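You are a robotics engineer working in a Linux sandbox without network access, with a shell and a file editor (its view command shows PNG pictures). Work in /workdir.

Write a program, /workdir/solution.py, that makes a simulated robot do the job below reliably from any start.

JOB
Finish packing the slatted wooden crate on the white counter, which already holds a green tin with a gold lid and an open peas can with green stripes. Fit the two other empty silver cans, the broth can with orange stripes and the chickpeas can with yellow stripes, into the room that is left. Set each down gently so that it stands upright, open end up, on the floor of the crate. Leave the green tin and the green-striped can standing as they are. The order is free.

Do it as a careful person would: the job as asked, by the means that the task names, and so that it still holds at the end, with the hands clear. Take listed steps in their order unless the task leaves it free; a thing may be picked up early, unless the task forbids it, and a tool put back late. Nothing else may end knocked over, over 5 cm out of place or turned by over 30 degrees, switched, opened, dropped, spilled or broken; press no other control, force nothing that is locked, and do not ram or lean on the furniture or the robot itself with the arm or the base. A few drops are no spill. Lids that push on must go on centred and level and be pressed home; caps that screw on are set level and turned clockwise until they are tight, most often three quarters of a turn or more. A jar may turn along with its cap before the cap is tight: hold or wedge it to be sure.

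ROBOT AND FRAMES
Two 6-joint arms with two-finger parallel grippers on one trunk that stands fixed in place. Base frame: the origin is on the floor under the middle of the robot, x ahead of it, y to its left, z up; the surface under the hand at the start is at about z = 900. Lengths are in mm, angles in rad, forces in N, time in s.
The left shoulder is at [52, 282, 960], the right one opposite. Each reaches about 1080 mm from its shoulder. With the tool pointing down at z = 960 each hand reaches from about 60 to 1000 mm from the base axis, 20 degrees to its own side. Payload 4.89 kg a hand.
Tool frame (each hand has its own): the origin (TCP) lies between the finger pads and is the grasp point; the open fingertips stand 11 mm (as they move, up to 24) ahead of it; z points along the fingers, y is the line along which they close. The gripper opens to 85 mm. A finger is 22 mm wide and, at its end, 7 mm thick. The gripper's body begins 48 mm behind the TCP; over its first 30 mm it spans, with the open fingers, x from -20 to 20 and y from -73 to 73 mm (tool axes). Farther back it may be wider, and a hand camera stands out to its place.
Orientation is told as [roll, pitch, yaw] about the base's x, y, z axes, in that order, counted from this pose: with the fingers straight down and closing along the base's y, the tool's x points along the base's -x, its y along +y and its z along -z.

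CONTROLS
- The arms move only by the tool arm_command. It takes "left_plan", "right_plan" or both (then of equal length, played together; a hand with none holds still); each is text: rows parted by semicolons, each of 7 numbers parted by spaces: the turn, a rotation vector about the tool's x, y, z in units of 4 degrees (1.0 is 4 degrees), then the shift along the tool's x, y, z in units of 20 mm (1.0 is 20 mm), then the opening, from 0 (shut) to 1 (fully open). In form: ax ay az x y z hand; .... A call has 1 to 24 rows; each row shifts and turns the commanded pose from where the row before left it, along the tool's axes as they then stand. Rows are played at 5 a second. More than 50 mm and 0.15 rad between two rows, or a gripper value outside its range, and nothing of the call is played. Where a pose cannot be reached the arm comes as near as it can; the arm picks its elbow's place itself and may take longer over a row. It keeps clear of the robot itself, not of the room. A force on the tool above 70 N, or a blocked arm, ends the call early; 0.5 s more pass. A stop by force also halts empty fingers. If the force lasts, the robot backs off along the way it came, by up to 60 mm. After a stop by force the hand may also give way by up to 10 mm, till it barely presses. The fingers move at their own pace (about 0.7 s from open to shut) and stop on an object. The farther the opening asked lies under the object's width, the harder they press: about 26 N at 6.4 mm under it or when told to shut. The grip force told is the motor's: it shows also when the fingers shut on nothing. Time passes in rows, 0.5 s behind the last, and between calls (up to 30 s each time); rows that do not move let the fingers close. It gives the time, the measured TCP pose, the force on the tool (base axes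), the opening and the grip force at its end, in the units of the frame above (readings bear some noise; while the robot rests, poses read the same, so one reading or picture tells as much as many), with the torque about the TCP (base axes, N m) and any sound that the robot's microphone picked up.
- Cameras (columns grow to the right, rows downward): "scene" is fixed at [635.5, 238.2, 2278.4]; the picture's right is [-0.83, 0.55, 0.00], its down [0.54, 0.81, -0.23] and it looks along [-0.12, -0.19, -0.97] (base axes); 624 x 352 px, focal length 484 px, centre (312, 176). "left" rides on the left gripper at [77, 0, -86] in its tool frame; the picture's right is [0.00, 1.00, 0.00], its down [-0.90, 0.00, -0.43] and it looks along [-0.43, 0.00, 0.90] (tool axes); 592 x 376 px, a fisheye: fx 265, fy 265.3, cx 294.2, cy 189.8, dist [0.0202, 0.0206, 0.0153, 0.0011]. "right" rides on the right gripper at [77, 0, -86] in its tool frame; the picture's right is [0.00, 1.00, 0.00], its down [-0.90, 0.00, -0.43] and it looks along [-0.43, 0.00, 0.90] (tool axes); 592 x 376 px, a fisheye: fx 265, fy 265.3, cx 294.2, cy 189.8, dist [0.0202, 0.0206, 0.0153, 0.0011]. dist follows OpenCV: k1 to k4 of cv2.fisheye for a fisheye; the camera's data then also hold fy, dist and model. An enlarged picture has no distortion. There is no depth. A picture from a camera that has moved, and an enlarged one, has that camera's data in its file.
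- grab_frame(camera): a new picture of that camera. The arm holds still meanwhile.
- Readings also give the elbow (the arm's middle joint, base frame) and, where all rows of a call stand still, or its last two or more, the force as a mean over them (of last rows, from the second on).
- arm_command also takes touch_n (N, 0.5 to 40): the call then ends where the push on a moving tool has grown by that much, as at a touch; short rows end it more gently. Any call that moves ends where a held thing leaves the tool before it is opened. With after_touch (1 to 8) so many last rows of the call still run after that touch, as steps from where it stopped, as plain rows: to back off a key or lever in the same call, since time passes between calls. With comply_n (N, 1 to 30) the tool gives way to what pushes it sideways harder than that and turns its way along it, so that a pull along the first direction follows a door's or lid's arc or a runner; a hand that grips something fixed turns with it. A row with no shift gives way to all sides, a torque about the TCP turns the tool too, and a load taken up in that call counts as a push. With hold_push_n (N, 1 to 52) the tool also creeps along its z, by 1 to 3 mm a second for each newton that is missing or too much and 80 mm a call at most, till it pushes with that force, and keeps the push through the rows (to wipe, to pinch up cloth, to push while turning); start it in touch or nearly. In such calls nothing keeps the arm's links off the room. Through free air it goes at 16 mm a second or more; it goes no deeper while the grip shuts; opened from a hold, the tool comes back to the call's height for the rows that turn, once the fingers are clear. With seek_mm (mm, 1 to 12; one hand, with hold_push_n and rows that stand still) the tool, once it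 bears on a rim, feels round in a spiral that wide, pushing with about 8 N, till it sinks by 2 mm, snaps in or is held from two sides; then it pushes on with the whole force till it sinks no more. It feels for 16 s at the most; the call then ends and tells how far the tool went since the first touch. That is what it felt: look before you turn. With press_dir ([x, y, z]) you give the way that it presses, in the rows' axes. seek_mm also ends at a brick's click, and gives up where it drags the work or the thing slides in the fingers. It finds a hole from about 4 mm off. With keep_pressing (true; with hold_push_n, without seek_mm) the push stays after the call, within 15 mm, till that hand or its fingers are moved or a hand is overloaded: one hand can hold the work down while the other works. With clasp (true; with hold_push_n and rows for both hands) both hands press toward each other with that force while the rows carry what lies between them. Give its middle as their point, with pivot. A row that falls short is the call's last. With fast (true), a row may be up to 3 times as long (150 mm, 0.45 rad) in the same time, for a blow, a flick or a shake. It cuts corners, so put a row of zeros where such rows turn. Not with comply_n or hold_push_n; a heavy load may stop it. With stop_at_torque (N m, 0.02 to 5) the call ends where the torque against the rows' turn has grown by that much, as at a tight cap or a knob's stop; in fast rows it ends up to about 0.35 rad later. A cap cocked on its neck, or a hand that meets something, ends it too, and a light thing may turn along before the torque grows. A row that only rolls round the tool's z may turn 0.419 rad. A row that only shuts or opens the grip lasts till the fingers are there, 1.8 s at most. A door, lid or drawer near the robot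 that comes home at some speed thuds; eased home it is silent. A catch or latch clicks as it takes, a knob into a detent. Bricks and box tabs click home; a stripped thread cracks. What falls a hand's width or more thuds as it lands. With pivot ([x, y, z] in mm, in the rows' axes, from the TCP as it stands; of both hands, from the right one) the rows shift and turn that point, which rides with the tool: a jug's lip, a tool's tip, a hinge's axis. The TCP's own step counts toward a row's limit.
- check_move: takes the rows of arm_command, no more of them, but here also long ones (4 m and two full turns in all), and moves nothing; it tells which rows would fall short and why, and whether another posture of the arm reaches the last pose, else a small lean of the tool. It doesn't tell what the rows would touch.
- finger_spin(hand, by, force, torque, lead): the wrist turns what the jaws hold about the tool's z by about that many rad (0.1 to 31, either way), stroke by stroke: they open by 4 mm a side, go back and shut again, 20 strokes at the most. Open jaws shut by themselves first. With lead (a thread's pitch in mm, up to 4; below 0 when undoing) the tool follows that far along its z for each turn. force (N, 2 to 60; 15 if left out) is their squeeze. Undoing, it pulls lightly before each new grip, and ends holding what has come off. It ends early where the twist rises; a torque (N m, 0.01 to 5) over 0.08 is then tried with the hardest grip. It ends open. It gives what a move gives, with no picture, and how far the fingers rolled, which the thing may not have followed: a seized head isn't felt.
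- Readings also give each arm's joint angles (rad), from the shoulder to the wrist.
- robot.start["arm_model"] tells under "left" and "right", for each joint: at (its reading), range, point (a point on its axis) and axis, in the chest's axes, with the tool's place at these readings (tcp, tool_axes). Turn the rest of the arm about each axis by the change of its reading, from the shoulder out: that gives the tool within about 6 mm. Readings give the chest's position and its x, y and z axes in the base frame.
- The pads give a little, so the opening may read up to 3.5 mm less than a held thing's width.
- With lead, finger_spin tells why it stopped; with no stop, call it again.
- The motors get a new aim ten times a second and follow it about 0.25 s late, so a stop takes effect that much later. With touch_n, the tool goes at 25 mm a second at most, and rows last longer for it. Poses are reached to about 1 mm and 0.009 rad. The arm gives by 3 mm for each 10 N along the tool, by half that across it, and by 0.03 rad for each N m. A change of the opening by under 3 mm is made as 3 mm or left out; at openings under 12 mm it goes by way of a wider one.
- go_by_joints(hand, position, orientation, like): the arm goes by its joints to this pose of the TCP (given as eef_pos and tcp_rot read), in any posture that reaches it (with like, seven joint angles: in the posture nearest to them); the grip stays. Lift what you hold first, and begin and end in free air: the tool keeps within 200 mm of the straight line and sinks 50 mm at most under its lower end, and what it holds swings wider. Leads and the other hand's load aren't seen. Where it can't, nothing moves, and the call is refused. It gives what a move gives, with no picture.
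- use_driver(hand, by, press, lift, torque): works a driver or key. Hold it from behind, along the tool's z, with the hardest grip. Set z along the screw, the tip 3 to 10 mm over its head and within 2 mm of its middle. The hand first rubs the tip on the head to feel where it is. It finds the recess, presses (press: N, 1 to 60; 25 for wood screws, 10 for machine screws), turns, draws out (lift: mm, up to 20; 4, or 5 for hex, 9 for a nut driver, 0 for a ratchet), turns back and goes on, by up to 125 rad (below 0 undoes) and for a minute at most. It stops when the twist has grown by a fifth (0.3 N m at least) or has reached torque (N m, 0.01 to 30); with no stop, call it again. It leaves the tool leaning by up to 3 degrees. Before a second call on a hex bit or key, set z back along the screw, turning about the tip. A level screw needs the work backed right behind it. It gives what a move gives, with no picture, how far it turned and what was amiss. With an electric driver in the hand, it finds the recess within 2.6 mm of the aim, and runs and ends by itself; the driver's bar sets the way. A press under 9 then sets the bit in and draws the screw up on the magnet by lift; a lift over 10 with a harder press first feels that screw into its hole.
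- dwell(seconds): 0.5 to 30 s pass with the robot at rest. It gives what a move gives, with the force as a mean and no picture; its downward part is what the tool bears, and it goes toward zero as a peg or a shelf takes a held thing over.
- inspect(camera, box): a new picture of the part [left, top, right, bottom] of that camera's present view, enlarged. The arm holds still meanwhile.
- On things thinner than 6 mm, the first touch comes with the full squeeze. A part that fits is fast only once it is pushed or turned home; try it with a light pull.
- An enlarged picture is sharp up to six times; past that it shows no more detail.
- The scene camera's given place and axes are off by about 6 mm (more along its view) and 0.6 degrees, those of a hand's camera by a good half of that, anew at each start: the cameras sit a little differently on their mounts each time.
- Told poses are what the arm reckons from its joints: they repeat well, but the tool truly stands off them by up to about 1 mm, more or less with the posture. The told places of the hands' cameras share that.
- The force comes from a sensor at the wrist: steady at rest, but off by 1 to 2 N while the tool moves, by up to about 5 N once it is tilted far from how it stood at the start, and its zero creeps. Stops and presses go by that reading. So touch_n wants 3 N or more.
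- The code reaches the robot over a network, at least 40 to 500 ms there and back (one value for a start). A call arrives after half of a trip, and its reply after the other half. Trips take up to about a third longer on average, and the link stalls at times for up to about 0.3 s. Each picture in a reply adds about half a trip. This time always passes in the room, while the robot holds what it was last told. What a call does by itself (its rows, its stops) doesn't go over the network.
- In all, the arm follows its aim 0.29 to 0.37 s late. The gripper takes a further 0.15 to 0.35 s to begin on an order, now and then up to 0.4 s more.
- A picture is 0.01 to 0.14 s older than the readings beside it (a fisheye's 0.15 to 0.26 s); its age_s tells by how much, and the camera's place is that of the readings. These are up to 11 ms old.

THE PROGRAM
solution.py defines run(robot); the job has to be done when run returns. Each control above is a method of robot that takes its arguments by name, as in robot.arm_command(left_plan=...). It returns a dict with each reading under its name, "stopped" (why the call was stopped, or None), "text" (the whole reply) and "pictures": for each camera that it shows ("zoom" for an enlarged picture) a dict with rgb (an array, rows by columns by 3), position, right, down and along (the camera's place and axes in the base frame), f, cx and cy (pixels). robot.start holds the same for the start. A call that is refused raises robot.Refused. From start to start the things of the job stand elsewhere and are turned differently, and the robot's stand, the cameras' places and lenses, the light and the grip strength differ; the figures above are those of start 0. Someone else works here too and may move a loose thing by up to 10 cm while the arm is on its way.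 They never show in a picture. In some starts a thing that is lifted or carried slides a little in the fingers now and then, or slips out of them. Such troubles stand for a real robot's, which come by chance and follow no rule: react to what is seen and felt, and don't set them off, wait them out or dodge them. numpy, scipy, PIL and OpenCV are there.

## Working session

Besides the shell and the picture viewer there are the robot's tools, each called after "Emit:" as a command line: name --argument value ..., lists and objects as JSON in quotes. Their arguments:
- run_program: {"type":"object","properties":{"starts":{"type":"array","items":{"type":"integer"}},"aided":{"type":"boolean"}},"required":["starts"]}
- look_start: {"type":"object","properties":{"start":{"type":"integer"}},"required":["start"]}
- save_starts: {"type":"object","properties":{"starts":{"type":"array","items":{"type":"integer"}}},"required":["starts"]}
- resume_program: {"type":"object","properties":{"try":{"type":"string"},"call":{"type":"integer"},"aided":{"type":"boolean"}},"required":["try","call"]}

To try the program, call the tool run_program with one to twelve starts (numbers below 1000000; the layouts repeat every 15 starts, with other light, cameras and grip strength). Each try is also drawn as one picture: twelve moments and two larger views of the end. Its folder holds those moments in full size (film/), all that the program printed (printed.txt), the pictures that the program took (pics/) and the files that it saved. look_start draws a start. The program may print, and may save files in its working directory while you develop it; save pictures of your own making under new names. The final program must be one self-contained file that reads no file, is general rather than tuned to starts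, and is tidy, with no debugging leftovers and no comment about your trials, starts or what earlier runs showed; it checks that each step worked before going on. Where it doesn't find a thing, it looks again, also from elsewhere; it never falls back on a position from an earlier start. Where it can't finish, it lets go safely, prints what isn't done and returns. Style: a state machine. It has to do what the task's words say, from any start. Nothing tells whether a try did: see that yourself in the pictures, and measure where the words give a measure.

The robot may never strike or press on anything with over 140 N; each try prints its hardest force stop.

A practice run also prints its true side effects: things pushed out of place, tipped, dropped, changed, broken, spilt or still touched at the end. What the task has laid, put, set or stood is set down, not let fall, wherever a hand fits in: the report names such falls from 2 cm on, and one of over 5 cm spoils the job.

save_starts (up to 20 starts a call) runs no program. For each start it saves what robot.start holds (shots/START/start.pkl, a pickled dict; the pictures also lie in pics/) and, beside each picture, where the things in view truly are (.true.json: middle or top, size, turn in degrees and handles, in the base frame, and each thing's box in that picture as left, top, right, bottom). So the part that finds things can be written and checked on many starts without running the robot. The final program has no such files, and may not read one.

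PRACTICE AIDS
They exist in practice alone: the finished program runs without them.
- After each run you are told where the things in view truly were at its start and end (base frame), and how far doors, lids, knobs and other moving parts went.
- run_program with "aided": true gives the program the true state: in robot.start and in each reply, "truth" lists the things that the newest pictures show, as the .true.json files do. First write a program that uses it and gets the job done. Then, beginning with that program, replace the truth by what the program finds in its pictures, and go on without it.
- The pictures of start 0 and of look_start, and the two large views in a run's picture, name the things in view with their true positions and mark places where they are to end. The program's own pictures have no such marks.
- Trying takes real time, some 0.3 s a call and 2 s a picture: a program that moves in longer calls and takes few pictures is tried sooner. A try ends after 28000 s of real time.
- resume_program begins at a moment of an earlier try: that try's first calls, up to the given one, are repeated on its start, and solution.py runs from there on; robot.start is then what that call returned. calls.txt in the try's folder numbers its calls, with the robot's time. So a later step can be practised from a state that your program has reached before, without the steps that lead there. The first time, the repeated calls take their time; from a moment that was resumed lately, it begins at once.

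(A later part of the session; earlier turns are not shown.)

```bash
cd /workdir; ls; ls src dev runs; cat src/00_head.py
```

```text
dev
m_left.png
m_right.png
m_scene.png
pics
runs
shots
solution.py
src
start0
t.png
t2.png
dev:
base.py
cam.py
crate_fit.py
mont.py
tp.py
tv.py

runs:
002_start4
003_start14
004_start0
004_start11
004_start12
004_start2
004_start8
004_start9
005_start15
005_start17
005_start23
005_start24
005_start26
005_start27
005_start28
005_start30
005_start32
005_start38
005_start39
005_start43
006_start1
006_start10
006_start14
006_start20
006_start24
006_start27
006_start28
006_start3
006_start38
006_start4
006_start6
006_start7

src:
00_head.py
10_vision.py
20_plan.py
"""Pack the two loose cans into the slatted crate.

The hand cameras survey the counter, a clearance model of the kitchen picks the hand, its lean
and the place in the crate, and a state machine moves one can at a time and checks every step.
Lengths are in mm and angles in rad, in the base frame. A hand's pose is (x, y, z, pitch, yaw).
"""
import heapq
import itertools
from dataclasses import dataclass, field, replace

import cv2
import numpy as np
from scipy import ndimage, optimize
from scipy.spatial.transform import Rotation

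# The things of the job.
COUNTER_Z = 900.0
CAN_RADIUS, CAN_HEIGHT = 37.0, 110.0
RIM_RADIUS = 36.0
TIN_RADIUS, TIN_HEIGHT = 48.0, 117.0
CRATE_OUTER = np.array([180.0, 110.0])   # half length, half width
CRATE_INNER = np.array([165.0, 102.0])
CRATE_FLOOR_Z, CRATE_SLAT_Z, CRATE_TOP_Z = COUNTER_Z + np.array([12, 134, 140])
CANS_IN_ALL = 3

# The kitchen's fixtures as boxes (low corner, high corner). x and y count from the counter's
# front left corner, which is measured anew in every run.
COUNTER = ((0, -2500, 0), (630, 0, COUNTER_Z))
CABINET = ((305, -2500, COUNTER_Z + 455), (700, 500, 2300))
CABINET_KNOBS = ((275, -2500, COUNTER_Z + 620), (700, 500, 2300))
GRINDER = ((295, -175, 0), (460, -40, COUNTER_Z + 200))
BACK_WALL = ((620, -2500, 0), (800, 500, 2300))
SINK = ((110, -2000, 0), (495, -1160, COUNTER_Z))

UP = np.array([0.0, 0.0, 1.0])


def unit(angle):
    """The level direction(s) at this angle from x, as (..., 2)."""
    return np.stack([np.cos(angle), np.sin(angle)], -1)


def wrap(angle):
    return (angle + np.pi) % (2 * np.pi) - np.pi


@dataclass
class Frame:
    """A place and heading on the counter."""
    origin: np.ndarray
    angle: float

    @property
    def axes(self):
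        return unit(self.angle + np.array([0, np.pi / 2]))

    def local(self, xy):
        return (xy - self.origin) @ self.axes.T

    def base(self, xy):
        return self.origin + np.asarray(xy) @ self.axes


@dataclass
class Can:
    """A can's middle, and its axis toward the open end."""
    centre: np.ndarray
    axis: np.ndarray = field(default_factory=UP.copy)

    @classmethod
    def standing(cls, xy, floor):
        return cls(np.array([*xy, floor + CAN_HEIGHT / 2]))

    @classmethod
    def lying(cls, xy, floor, heading):
        return cls(np.array([*xy, floor + CAN_RADIUS]), np.array([*unit(heading), 0]))

    @property
    def upright(self):
        return self.axis[2] > 0.9

    @property
    def mouth(self):
        return self.centre + self.axis * CAN_HEIGHT / 2


@dataclass
class Scene:
    """What is known of the counter."""
    counter: Frame
    crate: Frame = None
    tin: np.ndarray = None
    cans: list = field(default_factory=list)

    def in_crate(self, xy, margin=0.0):
        return np.all(abs(self.crate.local(xy)) < CRATE_OUTER + margin, -1)

    def over(self, fixture, xy, margin=0.0):
        local, (low, high) = self.counter.local(xy), np.array(fixture)[:, :2]
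        return np.all((local > low - margin) & (local < high + margin), -1)

    def on_worktop(self, xy, margin=0.0):
        """Whether places lie on the open counter, by this margin."""
        return (self.over(COUNTER, xy, -margin) & ~self.over(GRINDER, xy, margin)
                & ~self.over(SINK, xy, margin) & ~self.in_crate(xy, margin))

    def is_packed(self, can):
        return can.upright and self.in_crate(can.centre[:2])

    @property
    def loose(self):
        return [can for can in self.cans if not self.is_packed(can)]

    @property
    def packed(self):
        return [can for can in self.cans if self.is_packed(can)]

    def without(self, can):
        return replace(self, cans=[other for other in self.cans if other is not can])
```

```bash
cd /workdir; cat src/10_vision.py
```

```text
# ---------------------------------------------------------------------------------------------
# Vision
# ---------------------------------------------------------------------------------------------

# What the gripper hides of its camera's picture, empty and with a can, as pixel polygons.
GRIPPER_OUTLINE = np.array([
    (15, 376), (75, 280), (130, 278), (168, 218), (212, 218), (222, 265), (205, 335), (383, 335),
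    (366, 265), (376, 218), (420, 218), (458, 278), (513, 280), (573, 376)])
LOAD_OUTLINE = np.array([(150, 376), (175, 215), (235, 60), (353, 60), (413, 215), (438, 376)])
FINGER_ROWS = slice(240, 282)
FINGER_DISTANCE = 116.0
CRATE_SCORE, TIN_SCORE, RIM_SCORE, CLOSE_RIM_SCORE = 0.5, 0.25, 0.36, 0.36
EDGE_CONTRAST = 0.03       # change of log brightness a pixel that counts as half an edge


class Grid:
    """Level sample points; rows run along x and columns along y."""

    def __init__(self, low, high, step):
        self.low, self.step = np.array(low, float), step
        axes = [np.arange(a, b, step, dtype=np.float32) for a, b in zip(low, high)]
        self.xy = np.stack(np.meshgrid(*axes, indexing='ij'), -1)

    @classmethod
    def around(cls, centre, reach, step):
        return cls(centre[:2] - reach, centre[:2] + reach, step)

    def at(self, z):
        return np.dstack([self.xy, np.full(self.xy.shape[:2], z, np.float32)])

    def peak(self, score):
        cell = np.unravel_index(np.argmax(score), score.shape)
        return self.xy[cell].astype(float), float(score[cell])


class View:
    """One picture of a hand camera, with the means to look up points of the room in it."""

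    def __init__(self, picture, loaded=False):
        self.picture = picture
        self.rgb = picture['rgb'].astype(np.float32)
        self.position = np.array(picture['position'], float)
        self.axes = np.array([picture[k] for k in ('right', 'down', 'along')], float)
        self.tone = cv2.GaussianBlur(np.log(self.rgb + 25), (0, 0), 0.8)
        rows, columns = np.indices(self.rgb.shape[:2])
        mask = (np.hypot(columns - picture['cx'], rows - picture['cy']) < 1.09 * picture['f'])
        mask = mask.astype(np.float32)
        mask[:2], mask[-2:] = 0, 0
        for outline in (GRIPPER_OUTLINE, LOAD_OUTLINE)[:1 + loaded]:
            cv2.fillPoly(mask, [outline.astype(np.int32)], 0)
        self.mask = mask

    def slide(self, sideways):
        """Correct the told place of the camera along the picture's right."""
        self.position = self.picture['position'] + sideways * self.axes[0]
        return self

    def project(self, points):
        p = self.picture
        a, b, c = np.moveaxis((points - self.position) @ self.axes.T, -1, 0)
        off_axis = np.hypot(a, b) + 1e-9
        angle = np.arctan2(off_axis, c)
        scale = angle * np.polyval([*p['dist'][::-1], 1], angle ** 2) / off_axis
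        return np.stack([p['cx'] + p['f'] * a * scale, p['cy'] + p['fy'] * b * scale], -1)

    def sample(self, image, pixels):
        return cv2.remap(image, pixels.astype(np.float32), None, cv2.INTER_LINEAR)

    def flat(self, grid, z, image):
        """The image as it would lie on the level z, and how much each cell counts."""
        points = grid.at(z)
        pixels = self.project(points)
        steepness = (self.position[2] - z) / np.linalg.norm(points - self.position, axis=-1)
        return self.sample(image, pixels), self.sample(self.mask, pixels) * steepness ** 2

    def whiteness(self):
        darkest, brightest = self.rgb.min(-1), self.rgb.max(-1)
        pale = np.clip((darkest / (brightest + 1) - 0.6) / 0.15, 0, 1)
        return pale * np.clip((brightest - 40) / 30, 0, 1)


def camera_offset(views):
    """How far a hand's camera truly sits to the right, from where it shows its open fingers."""
    tone = np.mean([view.tone[FINGER_ROWS].mean(-1) for view in views], 0)
    slope = cv2.Sobel(tone, cv2.CV_32F, 1, 0)
    picture = views[0].picture
    middles = picture['cx'] + np.arange(-30, 30, 0.25)
    spans = np.arange(72, 104)
    symmetry = []
    for middle in middles:
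        rows = np.arange(len(slope))[:, None] + 0 * spans
        left, right = (ndimage.map_coordinates(slope, [rows, middle + sign * spans + 0 * rows], order=1)
                       for sign in (-1, 1))
        symmetry.append(np.sum(np.maximum(left, 0) * np.maximum(-right, 0)))
    return (picture['cx'] - middles[np.argmax(symmetry)]) / picture['f'] * FINGER_DISTANCE


def white_map(views, grid, z):
    """The share of the views that show the white counter through each cell of the level z."""
    maps = [view.flat(grid, z, view.whiteness()) for view in views]
    weight = sum(w for _, w in maps)
    return sum(m * w for m, w in maps) / (weight + 1e-3), weight > 0.05


def edge_map(views, grid, z):
    """Edges on the level z as complex numbers of twice their angle, summed over the views."""
    edges, weights = 0, 0
    for view in views:
        tone, weight = view.flat(grid, z, view.tone)
        pixel_size = np.linalg.norm(grid.at(z) - view.position, axis=-1) / view.picture['f']
        slope = (np.gradient(tone, axis=0) + 1j * np.gradient(tone, axis=1)) / grid.step
        faint = 3 * (EDGE_CONTRAST / pixel_size) ** 2
        edges = edges + weight * (slope ** 2).sum(-1) / ((abs(slope) ** 2).sum(-1) + faint)
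        weights = weights + weight
    return edges, weights


def correlate(image, offsets, values, step):
    """For every cell, the mean of the image at these offsets from it, times the values."""
    cells = np.round(offsets / step).astype(int)
    half = abs(cells).max(0)
    kernel = np.zeros(2 * half + 1, np.float32)
    np.add.at(kernel, tuple((cells + half).T), values / len(cells))
    return cv2.filter2D(image.astype(np.float32), -1, kernel, borderType=cv2.BORDER_CONSTANT)


def match_outline(edges, weights, offsets, normals, step):
    """For every cell, how well the edges follow an outline that stands there (1 at the best)."""
    along = (correlate(edges.real, offsets, np.cos(2 * normals), step)
             + correlate(edges.imag, offsets, np.sin(2 * normals), step))
    return along / (correlate(weights, offsets, 1.0, step) + 0.25)


def circle_scores(views, grid, radius, z):
    angles = np.linspace(0, 2 * np.pi, 180, endpoint=False)
    return match_outline(*edge_map(views, grid, z), radius * unit(angles), angles, grid.step)


def find_circles(views, grid, radius, z, least, where=True):
    """Level circles of this size and height as (centre, score), the clearest first."""
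    score = circle_scores(views, grid, radius, z) * where
    circles = []
    while score.max() > least:
        circles.append(grid.peak(score))
        score[np.linalg.norm(grid.xy - circles[-1][0], axis=-1) < 1.7 * radius] = 0
    return circles


def rectangle(half, angle, spacing=2.0):
    """Points round a turned rectangle, and the angles of their normals."""
    points, normals = [], []
    for side in range(4):
        out, reach = half[side % 2], half[1 - side % 2]
        normal = angle + side * np.pi / 2
        run = np.arange(-reach, reach, spacing)[:, None]
        points.append(out * unit(normal) + run * unit(normal + np.pi / 2))
        normals.append(np.full(len(run), normal))
    return np.vstack(points), np.concatenate(normals)


def find_crate(views, grid, angles):
    """The crate's frame (x along its length) and the score of the match, from its top rim."""
    edges, weights = edge_map(views, grid, CRATE_SLAT_Z)
    white, seen = white_map(views, grid, CRATE_SLAT_Z)
    wood = (0.5 - white) * seen
    best = None, -np.inf
    for angle in angles:
        rims = [rectangle(half, angle) for half in (CRATE_OUTER, CRATE_INNER)]
        offsets, normals = (np.concatenate(part) for part in zip(*rims))
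        within, beyond = (rectangle(CRATE_OUTER + gap, angle)[0] for gap in (-8, 12))
        score = (match_outline(edges, weights, offsets, normals, grid.step)
                 + 0.5 * correlate(wood, within, 1.0, grid.step)
                 - 0.5 * correlate(wood, beyond, 1.0, grid.step))
        centre, value = grid.peak(score)
        if value > best[1]:
            best = Frame(centre, angle), value
    return best


def sharpest_rise(places, values):
    """Where along a line the values step up the most, and by how much."""
    low, cell, span = places.min(), 2.0, 12
    bins = ((places - low) / cell).astype(int)
    total, count = (np.convolve(np.bincount(bins, w), np.ones(span), 'valid') for w in (values, None))
    mean = np.where(count > 0.2 * count.max(), total / np.maximum(count, 1), np.nan)
    rise = np.nan_to_num(mean[span:] - mean[:-span])
    return low + cell * (np.argmax(rise) + span), rise.max()


def find_counter(views):
    """The frame at the counter's front left corner (x to the wall), or None."""
    grid = Grid((250, -500), (800, 1000), 4.0)
    white, seen = white_map(views, grid, COUNTER_Z)
    xy, white = grid.xy[seen], white[seen]
    ahead = abs(xy[:, 1]) < 400
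    fronts = [(*sharpest_rise(xy[ahead] @ unit(angle), white[ahead]), angle)
              for angle in np.radians(np.arange(-15, 15.1, 0.5))]
    front, front_rise, angle = max(fronts, key=lambda fit: fit[1])
    local = Frame(np.zeros(2), angle).local(xy)
    strip = (abs(local[:, 0] - front - 50) < 35) & (local[:, 1] > 250)
    end, end_rise = sharpest_rise(-local[strip, 1], white[strip])
    if min(front_rise, end_rise) < 0.4:
        return None
    return Frame(Frame(np.zeros(2), angle).base([front, -end]), angle)


def locate_crate(views, grid, angles):
    """Search for the crate roughly and then finely; None where nothing looks like it."""
    crate, _ = find_crate(views, grid, angles)
    crate, score = find_crate(views, Grid.around(crate.origin, 235, 1.5),
                              crate.angle + np.radians(np.arange(-2, 2.1, 0.5)))
    return crate if score > CRATE_SCORE else None


def read_scene(views, counter):
    """The crate, the tin and the standing cans; None if the crate or the tin is not seen."""
    corners = counter.base([(x, y) for x in (-60, 630) for y in (-1500, 50)])
    low, high = corners.min(0), corners.max(0)
    crate = locate_crate(views, Grid(low, high, 4.0), np.radians(np.arange(0, 180, 3)))
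    if crate is None:
        return None
    scene = Scene(counter, crate)

    grid = Grid.around(crate.origin, 215, 2.0)
    tins = find_circles(views, grid, TIN_RADIUS, CRATE_FLOOR_Z + TIN_HEIGHT, TIN_SCORE,
                        scene.in_crate(grid.xy, -TIN_RADIUS))
    if not tins:
        return None
    scene.tin = tins[0][0]

    beside_tin = np.linalg.norm(grid.xy - scene.tin, axis=-1) > 75
    rims = find_circles(views, grid, RIM_RADIUS, CRATE_FLOOR_Z + CAN_HEIGHT, RIM_SCORE,
                        scene.in_crate(grid.xy, -CAN_RADIUS) & beside_tin)
    scene.cans = [Can.standing(xy, CRATE_FLOOR_Z) for xy, _ in rims[:CANS_IN_ALL]]

    grid = Grid(low, high, 2.5)
    outside = scene.on_worktop(grid.xy, -5) & ~scene.in_crate(grid.xy, CAN_RADIUS - 12)
    rims = find_circles(views, grid, RIM_RADIUS, COUNTER_Z + CAN_HEIGHT, RIM_SCORE, outside)
    scene.cans += [Can.standing(xy, COUNTER_Z) for xy, _ in rims[:CANS_IN_ALL - len(scene.cans)]]
    return scene


def find_standing_can(view, can, reach):
    """The standing can within this reach of where it was thought to be, or None."""
    for step in (2.0, 0.6):
        grid = Grid.around(can.centre, reach + RIM_RADIUS + 6, step)
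        near = np.linalg.norm(grid.xy - can.centre[:2], axis=-1) < reach
        xy, score = grid.peak(circle_scores([view], grid, RIM_RADIUS, can.mouth[2]) * near)
        if step > 1 and score < CLOSE_RIM_SCORE:
            return None
        can, reach = Can(np.array([*xy, can.centre[2]])), 4
    return can
```

```bash
cd /workdir; cat src/20_plan.py; cat dev/tp.py; cat dev/base.py
```

```text
# ---------------------------------------------------------------------------------------------
# Reach and clearance
# ---------------------------------------------------------------------------------------------

def mirrored(spheres):
    return np.unique([(x * sx, y * sy, z, r) for x, y, z, r in spheres
                      for sx in (-1, 1) for sy in (-1, 1)], axis=0)


# The open hand as spheres (x, y, z, radius) in the tool frame: fingers, body and wrist, camera.
HAND_SPHERES = np.vstack([
    mirrored([(7, 46, 10, 4.5), (7, 46, -4, 5), (6, 52, -22, 8), (9, 64, -40, 11), (9, 64, -58, 11),
              (9, 40, -59, 11), (9, 14, -59, 11), (0, 55, -85, 20)]),
    [(0, 0, -z, r) for z, r in ((112, 42), (145, 43), (175, 45), (205, 45), (235, 46), (265, 47))],
    [(82, 0, -97, 32), (50, 0, -118, 20)]])
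WRIST_LENGTH = 242.0       # from the TCP back to the axis of the fifth joint
GRIPPER_DOWN = np.diag([-1.0, 1.0, -1.0])
ROOMY = 25.0               # more clearance than this is of no further use
TIGHT = 5.0                # less than this is not used


def tool_axes(poses):
    """The tool's axes (as columns) at these poses."""
    angles = np.reshape(poses, (-1, 5))[:, 3:]
    axes = Rotation.from_euler('yz', angles).as_matrix() @ GRIPPER_DOWN
    return axes.reshape(np.shape(poses)[:-1] + (3, 3))


def raised(poses, height):
    return poses + np.multiply.outer(height, [0, 0, 1, 0, 0])


def between(a, b, step, turn):
    """Poses on the straight way from a to b, without a, no farther apart than asked."""
    count = max(np.linalg.norm((b - a)[:3]) / step, np.linalg.norm((b - a)[3:]) / turn, 1)
    return np.linspace(a, b, int(np.ceil(count)) + 1)[1:]


class Linkage:
    """An arm's dimensions, and where its links lie when the elbow is up."""

    def __init__(self, model, chest):
        point, axis = np.array(model['point']), np.array(model['axis'])
        self.shoulder = point[0] + chest
        self.offset = (np.array(model['tcp']) - point[0]) @ axis[1]
        self.upper = np.linalg.norm(np.cross(point[3] - point[1], axis[1]))
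        self.fore = np.linalg.norm(np.cross(point[4] - point[3], axis[1]))
        self.link = np.linalg.norm(np.cross(point[6] - point[5], axis[6]))
        self.roll_limit = model['range'][6][1] - 0.2

    def solve(self, poses):
        """Which poses are comfortably reached, and spheres along the wrist and the forearm."""
        axes = tool_axes(poses)
        wrist = poses[:, :3] - WRIST_LENGTH * axes[..., 2]
        x, y = (wrist - self.shoulder)[:, :2].T
        heading = np.arctan2(y, x) - np.arcsin(np.clip(self.offset / np.hypot(x, y), -1, 1))
        side = np.column_stack([unit(heading + np.pi / 2), 0 * heading])
        link = np.cross(axes[..., 2], side)
        squareness = np.linalg.norm(link, axis=1)
        link /= squareness[:, None] + 1e-9
        bend = wrist - self.link * link
        forearm_end = bend - self.offset * side
        reach = forearm_end - self.shoulder
        length = np.linalg.norm(reach, axis=1, keepdims=True)
        along = (self.upper ** 2 - self.fore ** 2 + length ** 2) / (2 * length)
        across = np.sqrt(np.maximum(self.upper ** 2 - along ** 2, 0))
        elbow = self.shoulder + (along * reach + across * np.cross(reach, side)) / length
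        roll = np.arctan2((link * -axes[..., 1]).sum(1), (link * -axes[..., 0]).sum(1))
        plain_roll = poses[:, 4] - heading
        roll = plain_roll + wrap(roll - plain_roll)
        reached = ((length[:, 0] < self.upper + self.fore - 20) & (length[:, 0] > 250)
                   & (squareness > 0.4) & (abs(roll) < self.roll_limit))
        links = [(wrist + bend) / 2, bend, (bend + forearm_end) / 2, forearm_end,
                 (3 * forearm_end + elbow) / 4, (forearm_end + elbow) / 2]
        return reached, np.stack(links, 1)


def box_distance(local, z, low, high):
    """From points (x and y in the box's frame, and height) to the box; 0 inside it."""
    parts = (local[..., 0], local[..., 1], z)
    return np.sqrt(sum((part - np.clip(part, a, b)) ** 2 for part, a, b in zip(parts, low, high)))


def cylinder_distance(points, centre, axis, radius, height):
    offsets = points - centre
    along = offsets @ axis
    side = np.sqrt(abs(np.einsum('...i,...i', offsets, offsets) - along ** 2)) - radius
    return np.sqrt(np.maximum(side, 0) ** 2 + np.maximum(abs(along) - height / 2, 0) ** 2)


def obstacle_distance(scene, points):
    """From points to the nearest thing, the surfaces that things stand on apart."""
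    local, z = scene.counter.local(points[..., :2]), points[..., 2]
    distances = [box_distance(local, z, *box) for box in (CABINET, CABINET_KNOBS, GRINDER, BACK_WALL)]
    if scene.crate is not None:
        local = scene.crate.local(points[..., :2])
        block = box_distance(local, z, (*-CRATE_OUTER, 0), (*CRATE_OUTER, CRATE_TOP_Z))
        inward = np.minimum(CRATE_INNER[0] - abs(local[..., 0]), CRATE_INNER[1] - abs(local[..., 1]))
        distances.append(np.sqrt(block ** 2 + np.maximum(inward, 0) ** 2))
        tin = np.array([*scene.tin, CRATE_FLOOR_Z + TIN_HEIGHT / 2])
        distances.append(cylinder_distance(points, tin, UP, TIN_RADIUS, TIN_HEIGHT))
    distances += [cylinder_distance(points, can.centre, can.axis, CAN_RADIUS, CAN_HEIGHT)
                  for can in scene.cans]
    return np.min(distances, 0)


def can_spheres(can, slack=0.0):
    """A can as spheres; slack lengthens it at its closed end, in case it slides."""
    across = np.cross(can.axis, [0.0, 1.0, 0.0] if abs(can.axis[1]) < 0.7 else [1.0, 0.0, 0.0])
    across /= np.linalg.norm(across)
    ring = unit(np.arange(12) * np.pi / 6) @ [across, np.cross(can.axis, across)]
    end = CAN_HEIGHT / 2 - 10
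    rims = [(*(can.centre + height * can.axis + (CAN_RADIUS - 9) * out), 10)
            for height in (end, -end - slack) for out in ring]
    return np.array(rims + [(*(can.centre + height * can.axis), CAN_RADIUS) for height in (-18, 0, 18)])


def place_spheres(spheres, poses):
    """The centres of spheres that ride with the tool, at each pose."""
    return poses[:, None, :3] + spheres[:, :3] @ tool_axes(poses).transpose(0, 2, 1)


def clearance(scene, linkage, poses, load=None, slack=0.0):
    """The least gap between the arm (and its load) and the room at each pose; -inf if out of reach."""
    reached, links = linkage.solve(poses)
    gaps = np.full(len(poses), -np.inf)
    poses, links = poses[reached], links[reached]
    spheres = HAND_SPHERES if load is None else np.vstack([HAND_SPHERES, can_spheres(load, slack)])
    points = np.concatenate([links, place_spheres(spheres, poses)], 1)
    radii = np.concatenate([np.full(links.shape[1], 50.0), spheres[:, 3]])
    arm = links.shape[1] + len(HAND_SPHERES)
    to_things = obstacle_distance(scene, points) - radii
    to_counter = box_distance(scene.counter.local(points[:, :arm, :2]), points[:, :arm, 2], *COUNTER)
    to_counter -= radii[:arm]
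    gaps[reached] = np.minimum(to_things.min(1), to_counter.min(1))
    return gaps


def find_route(scene, linkage, start, goal, load=None):
    """Poses to pass on a short clear way from start to goal, or None."""
    shifts = [(0, 0)] + [r * unit(k * np.pi / 4) for r in (40, 110, 200) for k in range(8)]
    high = max(start[2], goal[2], CRATE_TOP_Z + CAN_HEIGHT + 10)
    nodes = [start, goal] + [np.array([*(end[:2] + shift), z, *end[3:]]) for end in (start, goal)
                             for z in sorted({end[2], high}) for shift in shifts]
    front = scene.counter.base([20, 0])[0]
    nodes = np.array(nodes + [(front, y, high + 30, *end[3:]) for end in (start, goal)
                              for y in (start[1], goal[1])])
    gaps = clearance(scene, linkage, nodes, load, SLIDE_ALLOWANCE)
    for wanted in (ROOMY - 5, 2 * TIGHT, TIGHT):
        wanted = min(wanted, gaps[:2].min() - 1)
        queue, done = [(0.0, [0])], set()
        while queue:
            length, path = heapq.heappop(queue)
            if path[-1] in done:
                continue
            if len(path) > 1:
                way = between(nodes[path[-2]], nodes[path[-1]], 12, 0.06)
                if not clearance(scene, linkage, way, load, SLIDE_ALLOWANCE).min() > wanted:
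                    continue
            if path[-1] == 1:
                return nodes[path[1:]]
            done.add(path[-1])
            cost = np.linalg.norm((nodes - nodes[path[-1]]) * [1, 1, 1, 150, 150], axis=1) + 30
            rest = np.linalg.norm((nodes - goal) * [1, 1, 1, 150, 150], axis=1)
            for node in np.flatnonzero(gaps > wanted):
                if node not in done:
                    heapq.heappush(queue, (length + cost[node] + rest[node] - rest[path[-1]], path + [node]))
    return None


# ---------------------------------------------------------------------------------------------
# Choosing grips and places
# ---------------------------------------------------------------------------------------------

HOVER = 62.0               # the hand looks at a can from this far over the grip
SLIDE_ALLOWANCE = 15.0     # how far a can may slide down in the fingers unnoticed
OVER_RIM = 32.0            # a can's bottom passes this far over the crate
PLUMB = 22.0               # the last stretch down to the floor is always straight
LEANS = (0.0, -0.25, 0.25, -0.42, 0.42, -0.58, 0.58)
SLANTS = (0.0, 0.9, 1.6)   # of the way down, as shares of the hand's own lean
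YAWS = np.radians(np.arange(-200, 201, 20))


@dataclass
class Drop:
    """A way down for a held can: the poses at the floor, just over it and over the crate."""
    way: np.ndarray
    load: Can
    gap: float

    @property
    def can(self):
        return in_base(self.load, self.way[0])


@dataclass
class Move:
    """One can's way from where it is to where it goes."""
    hand: object
    can: Can
    grip: np.ndarray
    drop: Drop
    merit: float


def grip_depth(lean):
    """How far below the rim the TCP can lie before the gripper's body nears the rim."""
    return min(32.0, (41 - CAN_RADIUS * abs(np.sin(lean))) / np.cos(lean))


def grip_pose(can, pitch, yaw):
    return np.array([*(can.mouth - grip_depth(pitch) * can.axis), pitch, yaw])


def in_tool(can, pose):
    """The can as seen from the tool at this pose."""
    axes = tool_axes(pose)
    return Can((can.centre - pose[:3]) @ axes, can.axis @ axes)


def in_base(load, pose):
    axes = tool_axes(pose)
    return Can(pose[:3] + axes @ load.centre, axes @ load.axis)


def way_clearance(scene, linkage, lows, highs, gaps, load=None):
    """The gaps, lowered to the least one on each straight way from a low to a high pose."""
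    gaps = gaps.copy()
    for share in (1.0, 0.0, 0.6, 0.3, 0.8, 0.45, 0.15):
        live = gaps > TIGHT
        poses = lows[live] + share * (highs[live] - lows[live])
        gaps[live] = np.minimum(gaps[live], clearance(scene, linkage, poses, load, SLIDE_ALLOWANCE))
    return gaps


def crate_places(scene):
    """Places where a can fits on the crate's floor."""
    xy = scene.crate.base(Grid((-120, -48), (121, 49), 16.0).xy.reshape(-1, 2))
    points = np.column_stack([xy, np.full(len(xy), CRATE_FLOOR_Z + CAN_RADIUS)])
    return xy[obstacle_distance(scene, points) > CAN_RADIUS + TIGHT]


def drop_options(scene, linkage, load, places, floor):
    """For each of the places where it can be done, the roomiest ways to stand the held can there."""
    pitch = np.arctan2(load.axis[0], -load.axis[2])
    place, yaw = (a.ravel() for a in np.meshgrid(np.arange(len(places)), YAWS))
    low = np.column_stack([places[place], np.full(len(yaw), floor + CAN_HEIGHT / 2),
                           np.full(len(yaw), pitch), yaw])
    low[:, :3] -= tool_axes(low) @ load.centre
    middle = raised(low, PLUMB)
    low_gaps = np.minimum(clearance(scene, linkage, low, load), ROOMY)
    rise = CRATE_TOP_Z + OVER_RIM - floor - PLUMB
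    ways, gaps = np.stack([low, middle, middle], 1), np.full(len(low), -np.inf)
    for slant in SLANTS if abs(pitch) > 0.1 else SLANTS[:1]:
        high = raised(middle, rise)
        high[:, :2] += slant * rise * np.tan(pitch) * unit(yaw)
        open_gaps = np.where(gaps < low_gaps - 1, low_gaps, -np.inf)
        new_gaps = way_clearance(scene, linkage, middle, high, open_gaps, load)
        better = new_gaps > gaps + 1
        ways[better, 2], gaps[better] = high[better], new_gaps[better]
    drops = []
    for index in range(len(places)):
        usable = np.flatnonzero((place == index) & (gaps > TIGHT))
        usable = usable[np.argsort(abs(yaw[usable]) - gaps[usable])]
        drops += [Drop(ways[k], load, gaps[k]) for k in usable[:3]]
    return drops


def leave_room(drops, next_drops):
    """Lower each drop's gap to the one that it leaves for the best drop of the next can."""
    bulks = []
    for drop in next_drops:
        spheres = np.vstack([HAND_SPHERES, can_spheres(drop.load)])
        poses = np.vstack([drop.way[:1], np.linspace(drop.way[1], drop.way[2], 5)[:4]])
        bulks.append((place_spheres(spheres, poses).reshape(-1, 3), np.tile(spheres[:, 3], len(poses))))
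    points, radii = (np.array(part, np.float32) for part in zip(*bulks))
    next_gaps = np.array([drop.gap for drop in next_drops])
    left = {}
    for drop in drops:
        place = tuple(drop.can.centre.round())
        if place not in left:
            apart = cylinder_distance(points, drop.can.centre, UP, CAN_RADIUS, CAN_HEIGHT) - radii
            left[place] = np.minimum(apart.min(1), next_gaps).max()
    return [replace(drop, gap=min(drop.gap, left[tuple(drop.can.centre.round())])) for drop in drops]


def packing_drops(scene, hands):
    """The drops into the crate for each hand and lean of the grip."""
    places, sample = crate_places(scene), Can.standing((0, 0), 0)
    table = {(hand, pitch): drop_options(scene, hand.linkage, in_tool(sample, grip_pose(sample, pitch, 0)),
                                         places, CRATE_FLOOR_Z)
             for hand, pitch in itertools.product(hands, LEANS)}
    every = sorted(sum(table.values(), []), key=lambda drop: -drop.gap)
    if every and len(scene.packed) + 1 < CANS_IN_ALL:
        by_place = {}
        for drop in every:
            by_place.setdefault(tuple(drop.can.centre.round()), []).append(drop)
        next_drops = [drop for drops in by_place.values() for drop in drops[:4]]
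        table = {key: leave_room(drops, next_drops) for key, drops in table.items()}
    return table


def choose_move(scene, hands, can):
    """The roomiest hand, grip and place for packing a standing can, or None."""
    rest = scene.without(can)
    moves = []
    for (hand, pitch), drops in packing_drops(rest, hands).items():
        grips = np.array([grip_pose(can, pitch, yaw) for yaw in YAWS])
        gaps = way_clearance(rest, hand.linkage, grips, raised(grips, HOVER), np.full(len(grips), ROOMY))
        far = np.linalg.norm(can.centre - hand.linkage.shoulder) / 100
        for grip, gap in zip(grips[gaps > TIGHT], gaps[gaps > TIGHT]):
            options = [Move(hand, can, grip, drop,
                            min(gap, drop.gap) + 0.3 * (gap + drop.gap) - 10 * abs(pitch) - 1.5 * far
                            - 0.5 * abs(grip[4]) - abs(grip[4] - drop.way[0, 4]))
                       for drop in drops if drop.gap > TIGHT]
            moves += sorted(options, key=lambda move: -move.merit)[:1]
    for move in sorted(moves, key=lambda move: -move.merit)[:8]:
        ends = raised(move.grip, HOVER), move.drop.way[-1]
        if find_route(rest, move.hand.linkage, *ends, move.drop.load) is not None:
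            return move
    return None
import sys,pickle,glob,time,json
exec(''.join(open(f).read() for f in sorted(glob.glob('src/[012]*.py'))))
np.set_printoptions(precision=2,suppress=True,linewidth=150)
class NS:
    def __init__(s,**k): s.__dict__.update(k)
st=pickle.load(open('shots/0/start.pkl','rb'))
hands=[NS(side=s,linkage=Linkage(st['arm_model'][s],st['chest position'])) for s in('left','right')]
LAY={0:((455,645),(660,41),(546,343),(668,-305)),1:((455,595),(660,11),(771,262),(615,-365)),2:((455,595),(596,-50),(638,298),(634,-310)),3:((505,645),(710,154),(894,357),(596,-136)),
4:((455,690),(859,50),(609,289),(635,-170)),5:((455,595),(660,73),(723,315),(760,-275)),6:((505,645),(710,119),(620,377),(812,-132)),7:((505,640),(710,-195),(697,127),(631,-444)),
8:((505,695),(628,50),(566,349),(639,-197)),9:((455,595),(660,8),(491,161),(654,-336)),10:((505,595),(819,-50),(731,205),(706,-335)),11:((455,645),(660,47),(598,315),(728,-221)),
12:((455,690),(616,50),(516,372),(648,-286)),13:((405,645),(610,81),(722,358),(504,-165)),14:((505,645),(876,0),(757,278),(698,-249))}
def scene_of(k):
    r,c,a,b=[np.array(v,float) for v in LAY[k]]
    return Scene(Frame(r,0.),Frame(c,np.pi/2),c+(45,115),[Can.standing(c+(-50,120),912),Can.standing(a,900),Can.standing(b,900)])
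if __name__=='__main__':
  for k in [int(a) for a in sys.argv[1:]] or LAY:
    sc=scene_of(k)
    for can in sc.loose:
        t=time.time(); m=choose_move(sc,hands,can); t=time.time()-t
        if m is None: print(k,'NONE'); continue
        rest=sc.without(can); load=in_tool(can,m.grip); L=m.hand.linkage; w=m.drop.way
        r=find_route(rest,L,raised(m.grip,HOVER),w[-1],load)
        print(k,m.hand.side,'grip',m.grip[3:],'gap %.0f'%way_clearance(rest,L,m.grip[None],raised(m.grip,HOVER)[None],np.array([99.]))[0],'drop',(w[0,:2]-sc.crate.origin).round(),'yaw %.2f'%w[0,4],'slant',(w[2,:2]-w[0,:2]).round(),'gap %.0f'%m.drop.gap,'legs',len(r),'t %.1f'%t)
        sc=rest; sc.cans.append(m.drop.can)
import numpy as np, cv2, pickle
from scipy.spatial.transform import Rotation as Rot
R0=np.diag([-1.,1,-1])
def ori(roll=0,pitch=0,yaw=0): return Rot.from_euler('xyz',[roll,pitch,yaw]).as_matrix()@R0
class Arm:
    def __init__(s,robot,side):
        s.r=robot; s.side=side; s.read(robot.start); s.grip=1.0
    def read(s,d):
        s.d=d; s.p=np.array(d[s.side+'_eef_pos']); s.R=ori(*d[s.side+'_tcp_rot']); s.op=d[s.side+'_opening']; s.f=np.array(d[s.side+'_force'])
    def rows(s,p,R,step=40,turn=.12):
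        rv=Rot.from_matrix(s.R.T@R).as_rotvec(); d=np.array(p,float)-s.p
        n=max(1,int(np.ceil(max(np.linalg.norm(d)/step,np.linalg.norm(rv)/turn))))
        out=[]
        for i in range(n):
            Ri=s.R@Rot.from_rotvec(rv*i/n).as_matrix()
            out.append(list(rv/n/np.radians(4))+list(Ri.T@d/n/20)+[s.grip])
        return out
    def play(s,rows,**k):
        for i in range(0,len(rows),24):
            d=s.r.arm_command(**{s.side+'_plan':';'.join(' '.join('%.4f'%v for v in r) for r in rows[i:i+24])},**k)
            s.read(d)
            if d['stopped']: break
        return d
    def go(s,p,R=None,step=40,**k):
        R=s.R if R is None else R
        d=s.play(s.rows(p,R,step),**k)
        print(s.side,'go',np.round(p,1),'->',s.p,d[s.side+'_tcp_rot'],'f',s.f,'op',s.op,'stop',d['stopped'],'t',d['t'],list(d.get('pictures',{})))
        return d
    def hand(s,g):
        s.grip=g; d=s.play([[0,0,0,0,0,0,g]]); print(s.side,'hand',g,s.op,d[s.side+'_grasp_force'],s.f); return d
```

```bash
cd /workdir; cat solution.py; cat dev/tv.py; cat dev/cam.py; cat dev/mont.py; ls runs/006_start3 runs/006_start3/* | head -60
```

```text
import numpy as np, cv2, pickle
from scipy.spatial.transform import Rotation as Rot
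R0=np.diag([-1.,1,-1])
def ori(roll=0,pitch=0,yaw=0): return Rot.from_euler('xyz',[roll,pitch,yaw]).as_matrix()@R0
class Arm:
    def __init__(s,robot,side):
        s.r=robot; s.side=side; s.read(robot.start); s.grip=1.0
    def read(s,d):
        s.d=d; s.p=np.array(d[s.side+'_eef_pos']); s.R=ori(*d[s.side+'_tcp_rot']); s.op=d[s.side+'_opening']; s.f=np.array(d[s.side+'_force'])
    def rows(s,p,R,step=40,turn=.12):
        rv=Rot.from_matrix(s.R.T@R).as_rotvec(); d=np.array(p,float)-s.p
        n=max(1,int(np.ceil(max(np.linalg.norm(d)/step,np.linalg.norm(rv)/turn))))
        out=[]
        for i in range(n):
            Ri=s.R@Rot.from_rotvec(rv*i/n).as_matrix()
            out.append(list(rv/n/np.radians(4))+list(Ri.T@d/n/20)+[s.grip])
        return out
    def play(s,rows,**k):
        for i in range(0,len(rows),24):
            d=s.r.arm_command(**{s.side+'_plan':';'.join(' '.join('%.4f'%v for v in r) for r in rows[i:i+24])},**k)
            s.read(d)
            if d['stopped']: break
        return d
    def go(s,p,R=None,step=40,**k):
        R=s.R if R is None else R
        d=s.play(s.rows(p,R,step),**k)
        (s.side,'go',np.round(p,1),'->',s.p,d[s.side+'_tcp_rot'],'f',s.f,'op',s.op,'stop',d['stopped'],'t',d['t'],list(d.get('pictures',{})))
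        return d
    def hand(s,g):
        s.grip=g; d=s.play([[0,0,0,0,0,0,g]]); (s.side,'hand',g,s.op,d[s.side+'_grasp_force'],s.f); return d
def run(robot):
    L=Arm(robot,'left'); R=Arm(robot,'right'); views=[]; truth=list(robot.start['truth'])
    def both(a,b):
        ra=L.rows(a[:3],ori(0,a[3],0)); rb=R.rows(b[:3],ori(0,b[3],0)); n=max(len(ra),len(rb))
        ra+=[[0]*6+[1]]*(n-len(ra)); rb+=[[0]*6+[1]]*(n-len(rb))
        f=lambda rows:';'.join(' '.join('%.4f'%v for v in r) for r in rows)
        d=robot.arm_command(left_plan=f(ra),right_plan=f(rb)); L.read(d); R.read(d)
        if d['stopped']: print(d['stopped'])
        for c in('left','right'):
            d=robot.grab_frame(camera=c); views.append((c,d['pictures'][c])); truth.extend(d['truth'])
    both((560,120,1300,-.15),(560,-380,1300,-.25))
    both((560,380,1300,-.25),(560,-120,1300,-.15))
    both((420,470,1300,-.2),(420,-470,1300,-.2))
    d=robot.grab_frame(camera='scene'); truth.extend(d['truth'])
    pickle.dump(dict(views=views,truth=truth,scene=d['pictures']['scene'],start=robot.start['pictures']),open('survey.pkl','wb'))
import sys,pickle,glob,time
exec(open('src/00_head.py').read()+open('src/10_vision.py').read())
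np.set_printoptions(precision=1,suppress=True)
def uniq(truth):
    o={}
    for t in truth:
        c=t.get('centre',t.get('top'))
        o[(t['name'],str(c))]=t
    return list(o.values())
for f in sorted(glob.glob('runs/006_*/survey.pkl')):
    d=pickle.load(open(f,'rb')); T=uniq(d['truth']); t0=time.time()
    V=[]; offs=[]
    for side in('left','right'):
        vs=[View(p) for c,p in d['views'] if c==side]; o=camera_offset(vs); offs.append(o); V+=[v.slide(o) for v in vs]
    room=find_counter(V)
    G=Grid((350,-750),(1150,750),3.0)
    cr,s=find_crate(V,G,np.radians(np.arange(0,180,3)))
    cr,s2=find_crate(V,Grid.around(cr.origin,230,1.5),cr.angle+np.radians(np.arange(-2,2.1,.5)))
    tc=np.array([t for t in T if t['name']=='crate'][0]['top'][:2])
    print(f[9:16],np.array(offs),'room',room.origin,round(np.degrees(room.angle),1),'crate',cr.origin-tc,round(np.degrees(cr.angle),1),round(s,2),round(s2,2),'t',round(time.time()-t0,1))
    G=Grid((350,-750),(1150,750),2.0)
    cans=np.array([t['centre'] for t in T if t['name'] in('empty can','tea tin')])
    for r,z in((36,1010),(36,1022),(48,1029)):
        out=[]
        for c,s in find_circles(V,G,r,z,.12)[:5]:
            e=c-cans[:,:2]; i=np.argmin(np.linalg.norm(e,axis=1))
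            out.append('%.2f'%s+(' z%d %s'%(cans[i,2],e[i]) if np.linalg.norm(e[i])<30 else ' FALSE%s'%c))
        print('    ',z,' | '.join(out))
import numpy as np, json, cv2
from PIL import Image
def load(path):
    p=json.load(open(path+'.json')); p['rgb']=np.array(Image.open(path+'.png').convert('RGB')); return p
def ray(p,u,v):
    a=(u-p['cx'])/p['f']; b=(v-p['cy'])/p.get('fy',p['f'])
    if p.get('model')=='fisheye':
        a,b=cv2.fisheye.undistortPoints(np.array([[[a,b]]]),np.eye(3),np.array(p['dist']))[0,0]
    d=a*np.array(p['right'])+b*np.array(p['down'])+np.array(p['along']); return np.array(p['position']),d/np.linalg.norm(d)
def tri(rs):
    A=np.zeros((3,3));b=np.zeros(3)
    for o,d in rs:
        M=np.eye(3)-np.outer(d,d);A+=M;b+=M@o
    x=np.linalg.solve(A,b); return x.round(),[round(float(np.linalg.norm(np.cross(x-o,d))),1) for o,d in rs]
def onz(p,u,v,z):
    o,d=ray(p,u,v); return (o+d*(z-o[2])/d[2]).round()
def project(p,P):
    d=np.asarray(P,float)-np.array(p['position']); a,b,c=d@np.array(p['right']),d@np.array(p['down']),d@np.array(p['along'])
    r=np.hypot(a,b)+1e-9
    if p.get('model')=='fisheye':
        t=np.arctan2(r,c);k=p['dist'];s=t*(1+k[0]*t**2+k[1]*t**4+k[2]*t**6+k[3]*t**8)/r
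    else: s=1/c
    return p['cx']+p['f']*a*s,p['cy']+p.get('fy',p['f'])*b*s
def ortho(p,z,x0,x1,y0,y1,res):
    X,Y=np.meshgrid(np.arange(x0,x1,res),np.arange(y0,y1,res),indexing='ij')
    u,v=project(p,np.stack([X,Y,np.full_like(X,z)],-1))
    return cv2.remap(p['rgb'],u.astype('f4'),v.astype('f4'),cv2.INTER_CUBIC)
def grid(im,x0,y0,res,step):
    im=im.copy()
    for x in range(int(np.ceil(x0/step)*step),int(x0+im.shape[0]*res),step):
        r=int((x-x0)/res); im[r,::3]=(0,255,255); cv2.putText(im,str(x),(0,r-2),0,.4,(0,0,255))
    for y in range(int(np.ceil(y0/step)*step),int(y0+im.shape[1]*res),step):
        c=int((y-y0)/res); im[::3,c]=(0,255,255); cv2.putText(im,str(y),(c+2,12),0,.4,(0,0,255))
    return im
import sys,glob
from PIL import Image, ImageDraw
def mont(fs,out='t.png',cols=3,scale=1.0):
    w,h=int(624*scale),int(376*scale)
    m=Image.new('RGB',(w*cols,h*((len(fs)+cols-1)//cols)))
    for i,f in enumerate(fs):
        im=Image.open(f).convert('RGB'); im.thumbnail((w,h)); ImageDraw.Draw(im).text((2,2),f.replace('runs/','').replace('/pics',''),fill=(0,255,255)); m.paste(im,((i%cols)*w,(i//cols)*h))
    m.save(out)
if __name__=='__main__':
    fs=[f for a in sys.argv[3:] for f in sorted(glob.glob(a))]
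    mont(fs,cols=int(sys.argv[1]),scale=float(sys.argv[2]))
runs/006_start3/calls.txt
runs/006_start3/film.png
runs/006_start3/printed.txt
runs/006_start3/solution.py
runs/006_start3/survey.pkl

runs/006_start3:
calls.txt
film
film.png
pics
printed.txt
solution.py
survey.pkl

runs/006_start3/film:
00_0s.png
01_0s.png
02_6s.png
03_6s.png
04_6s.png
05_6s.png
06_11s.png
07_11s.png
08_11s.png
09_11s.png
10_11s.png
11_11s.png

runs/006_start3/pics:
000_left.json
000_left.png
000_right.json
000_right.png
000_scene.json
000_scene.png
002_left.json
002_left.png
003_right.json
003_right.png
006_left.json
006_left.png
007_right.json
007_right.png
009_left.json
009_left.png
010_right.json
010_right.png
011_scene.json
011_scene.png
```

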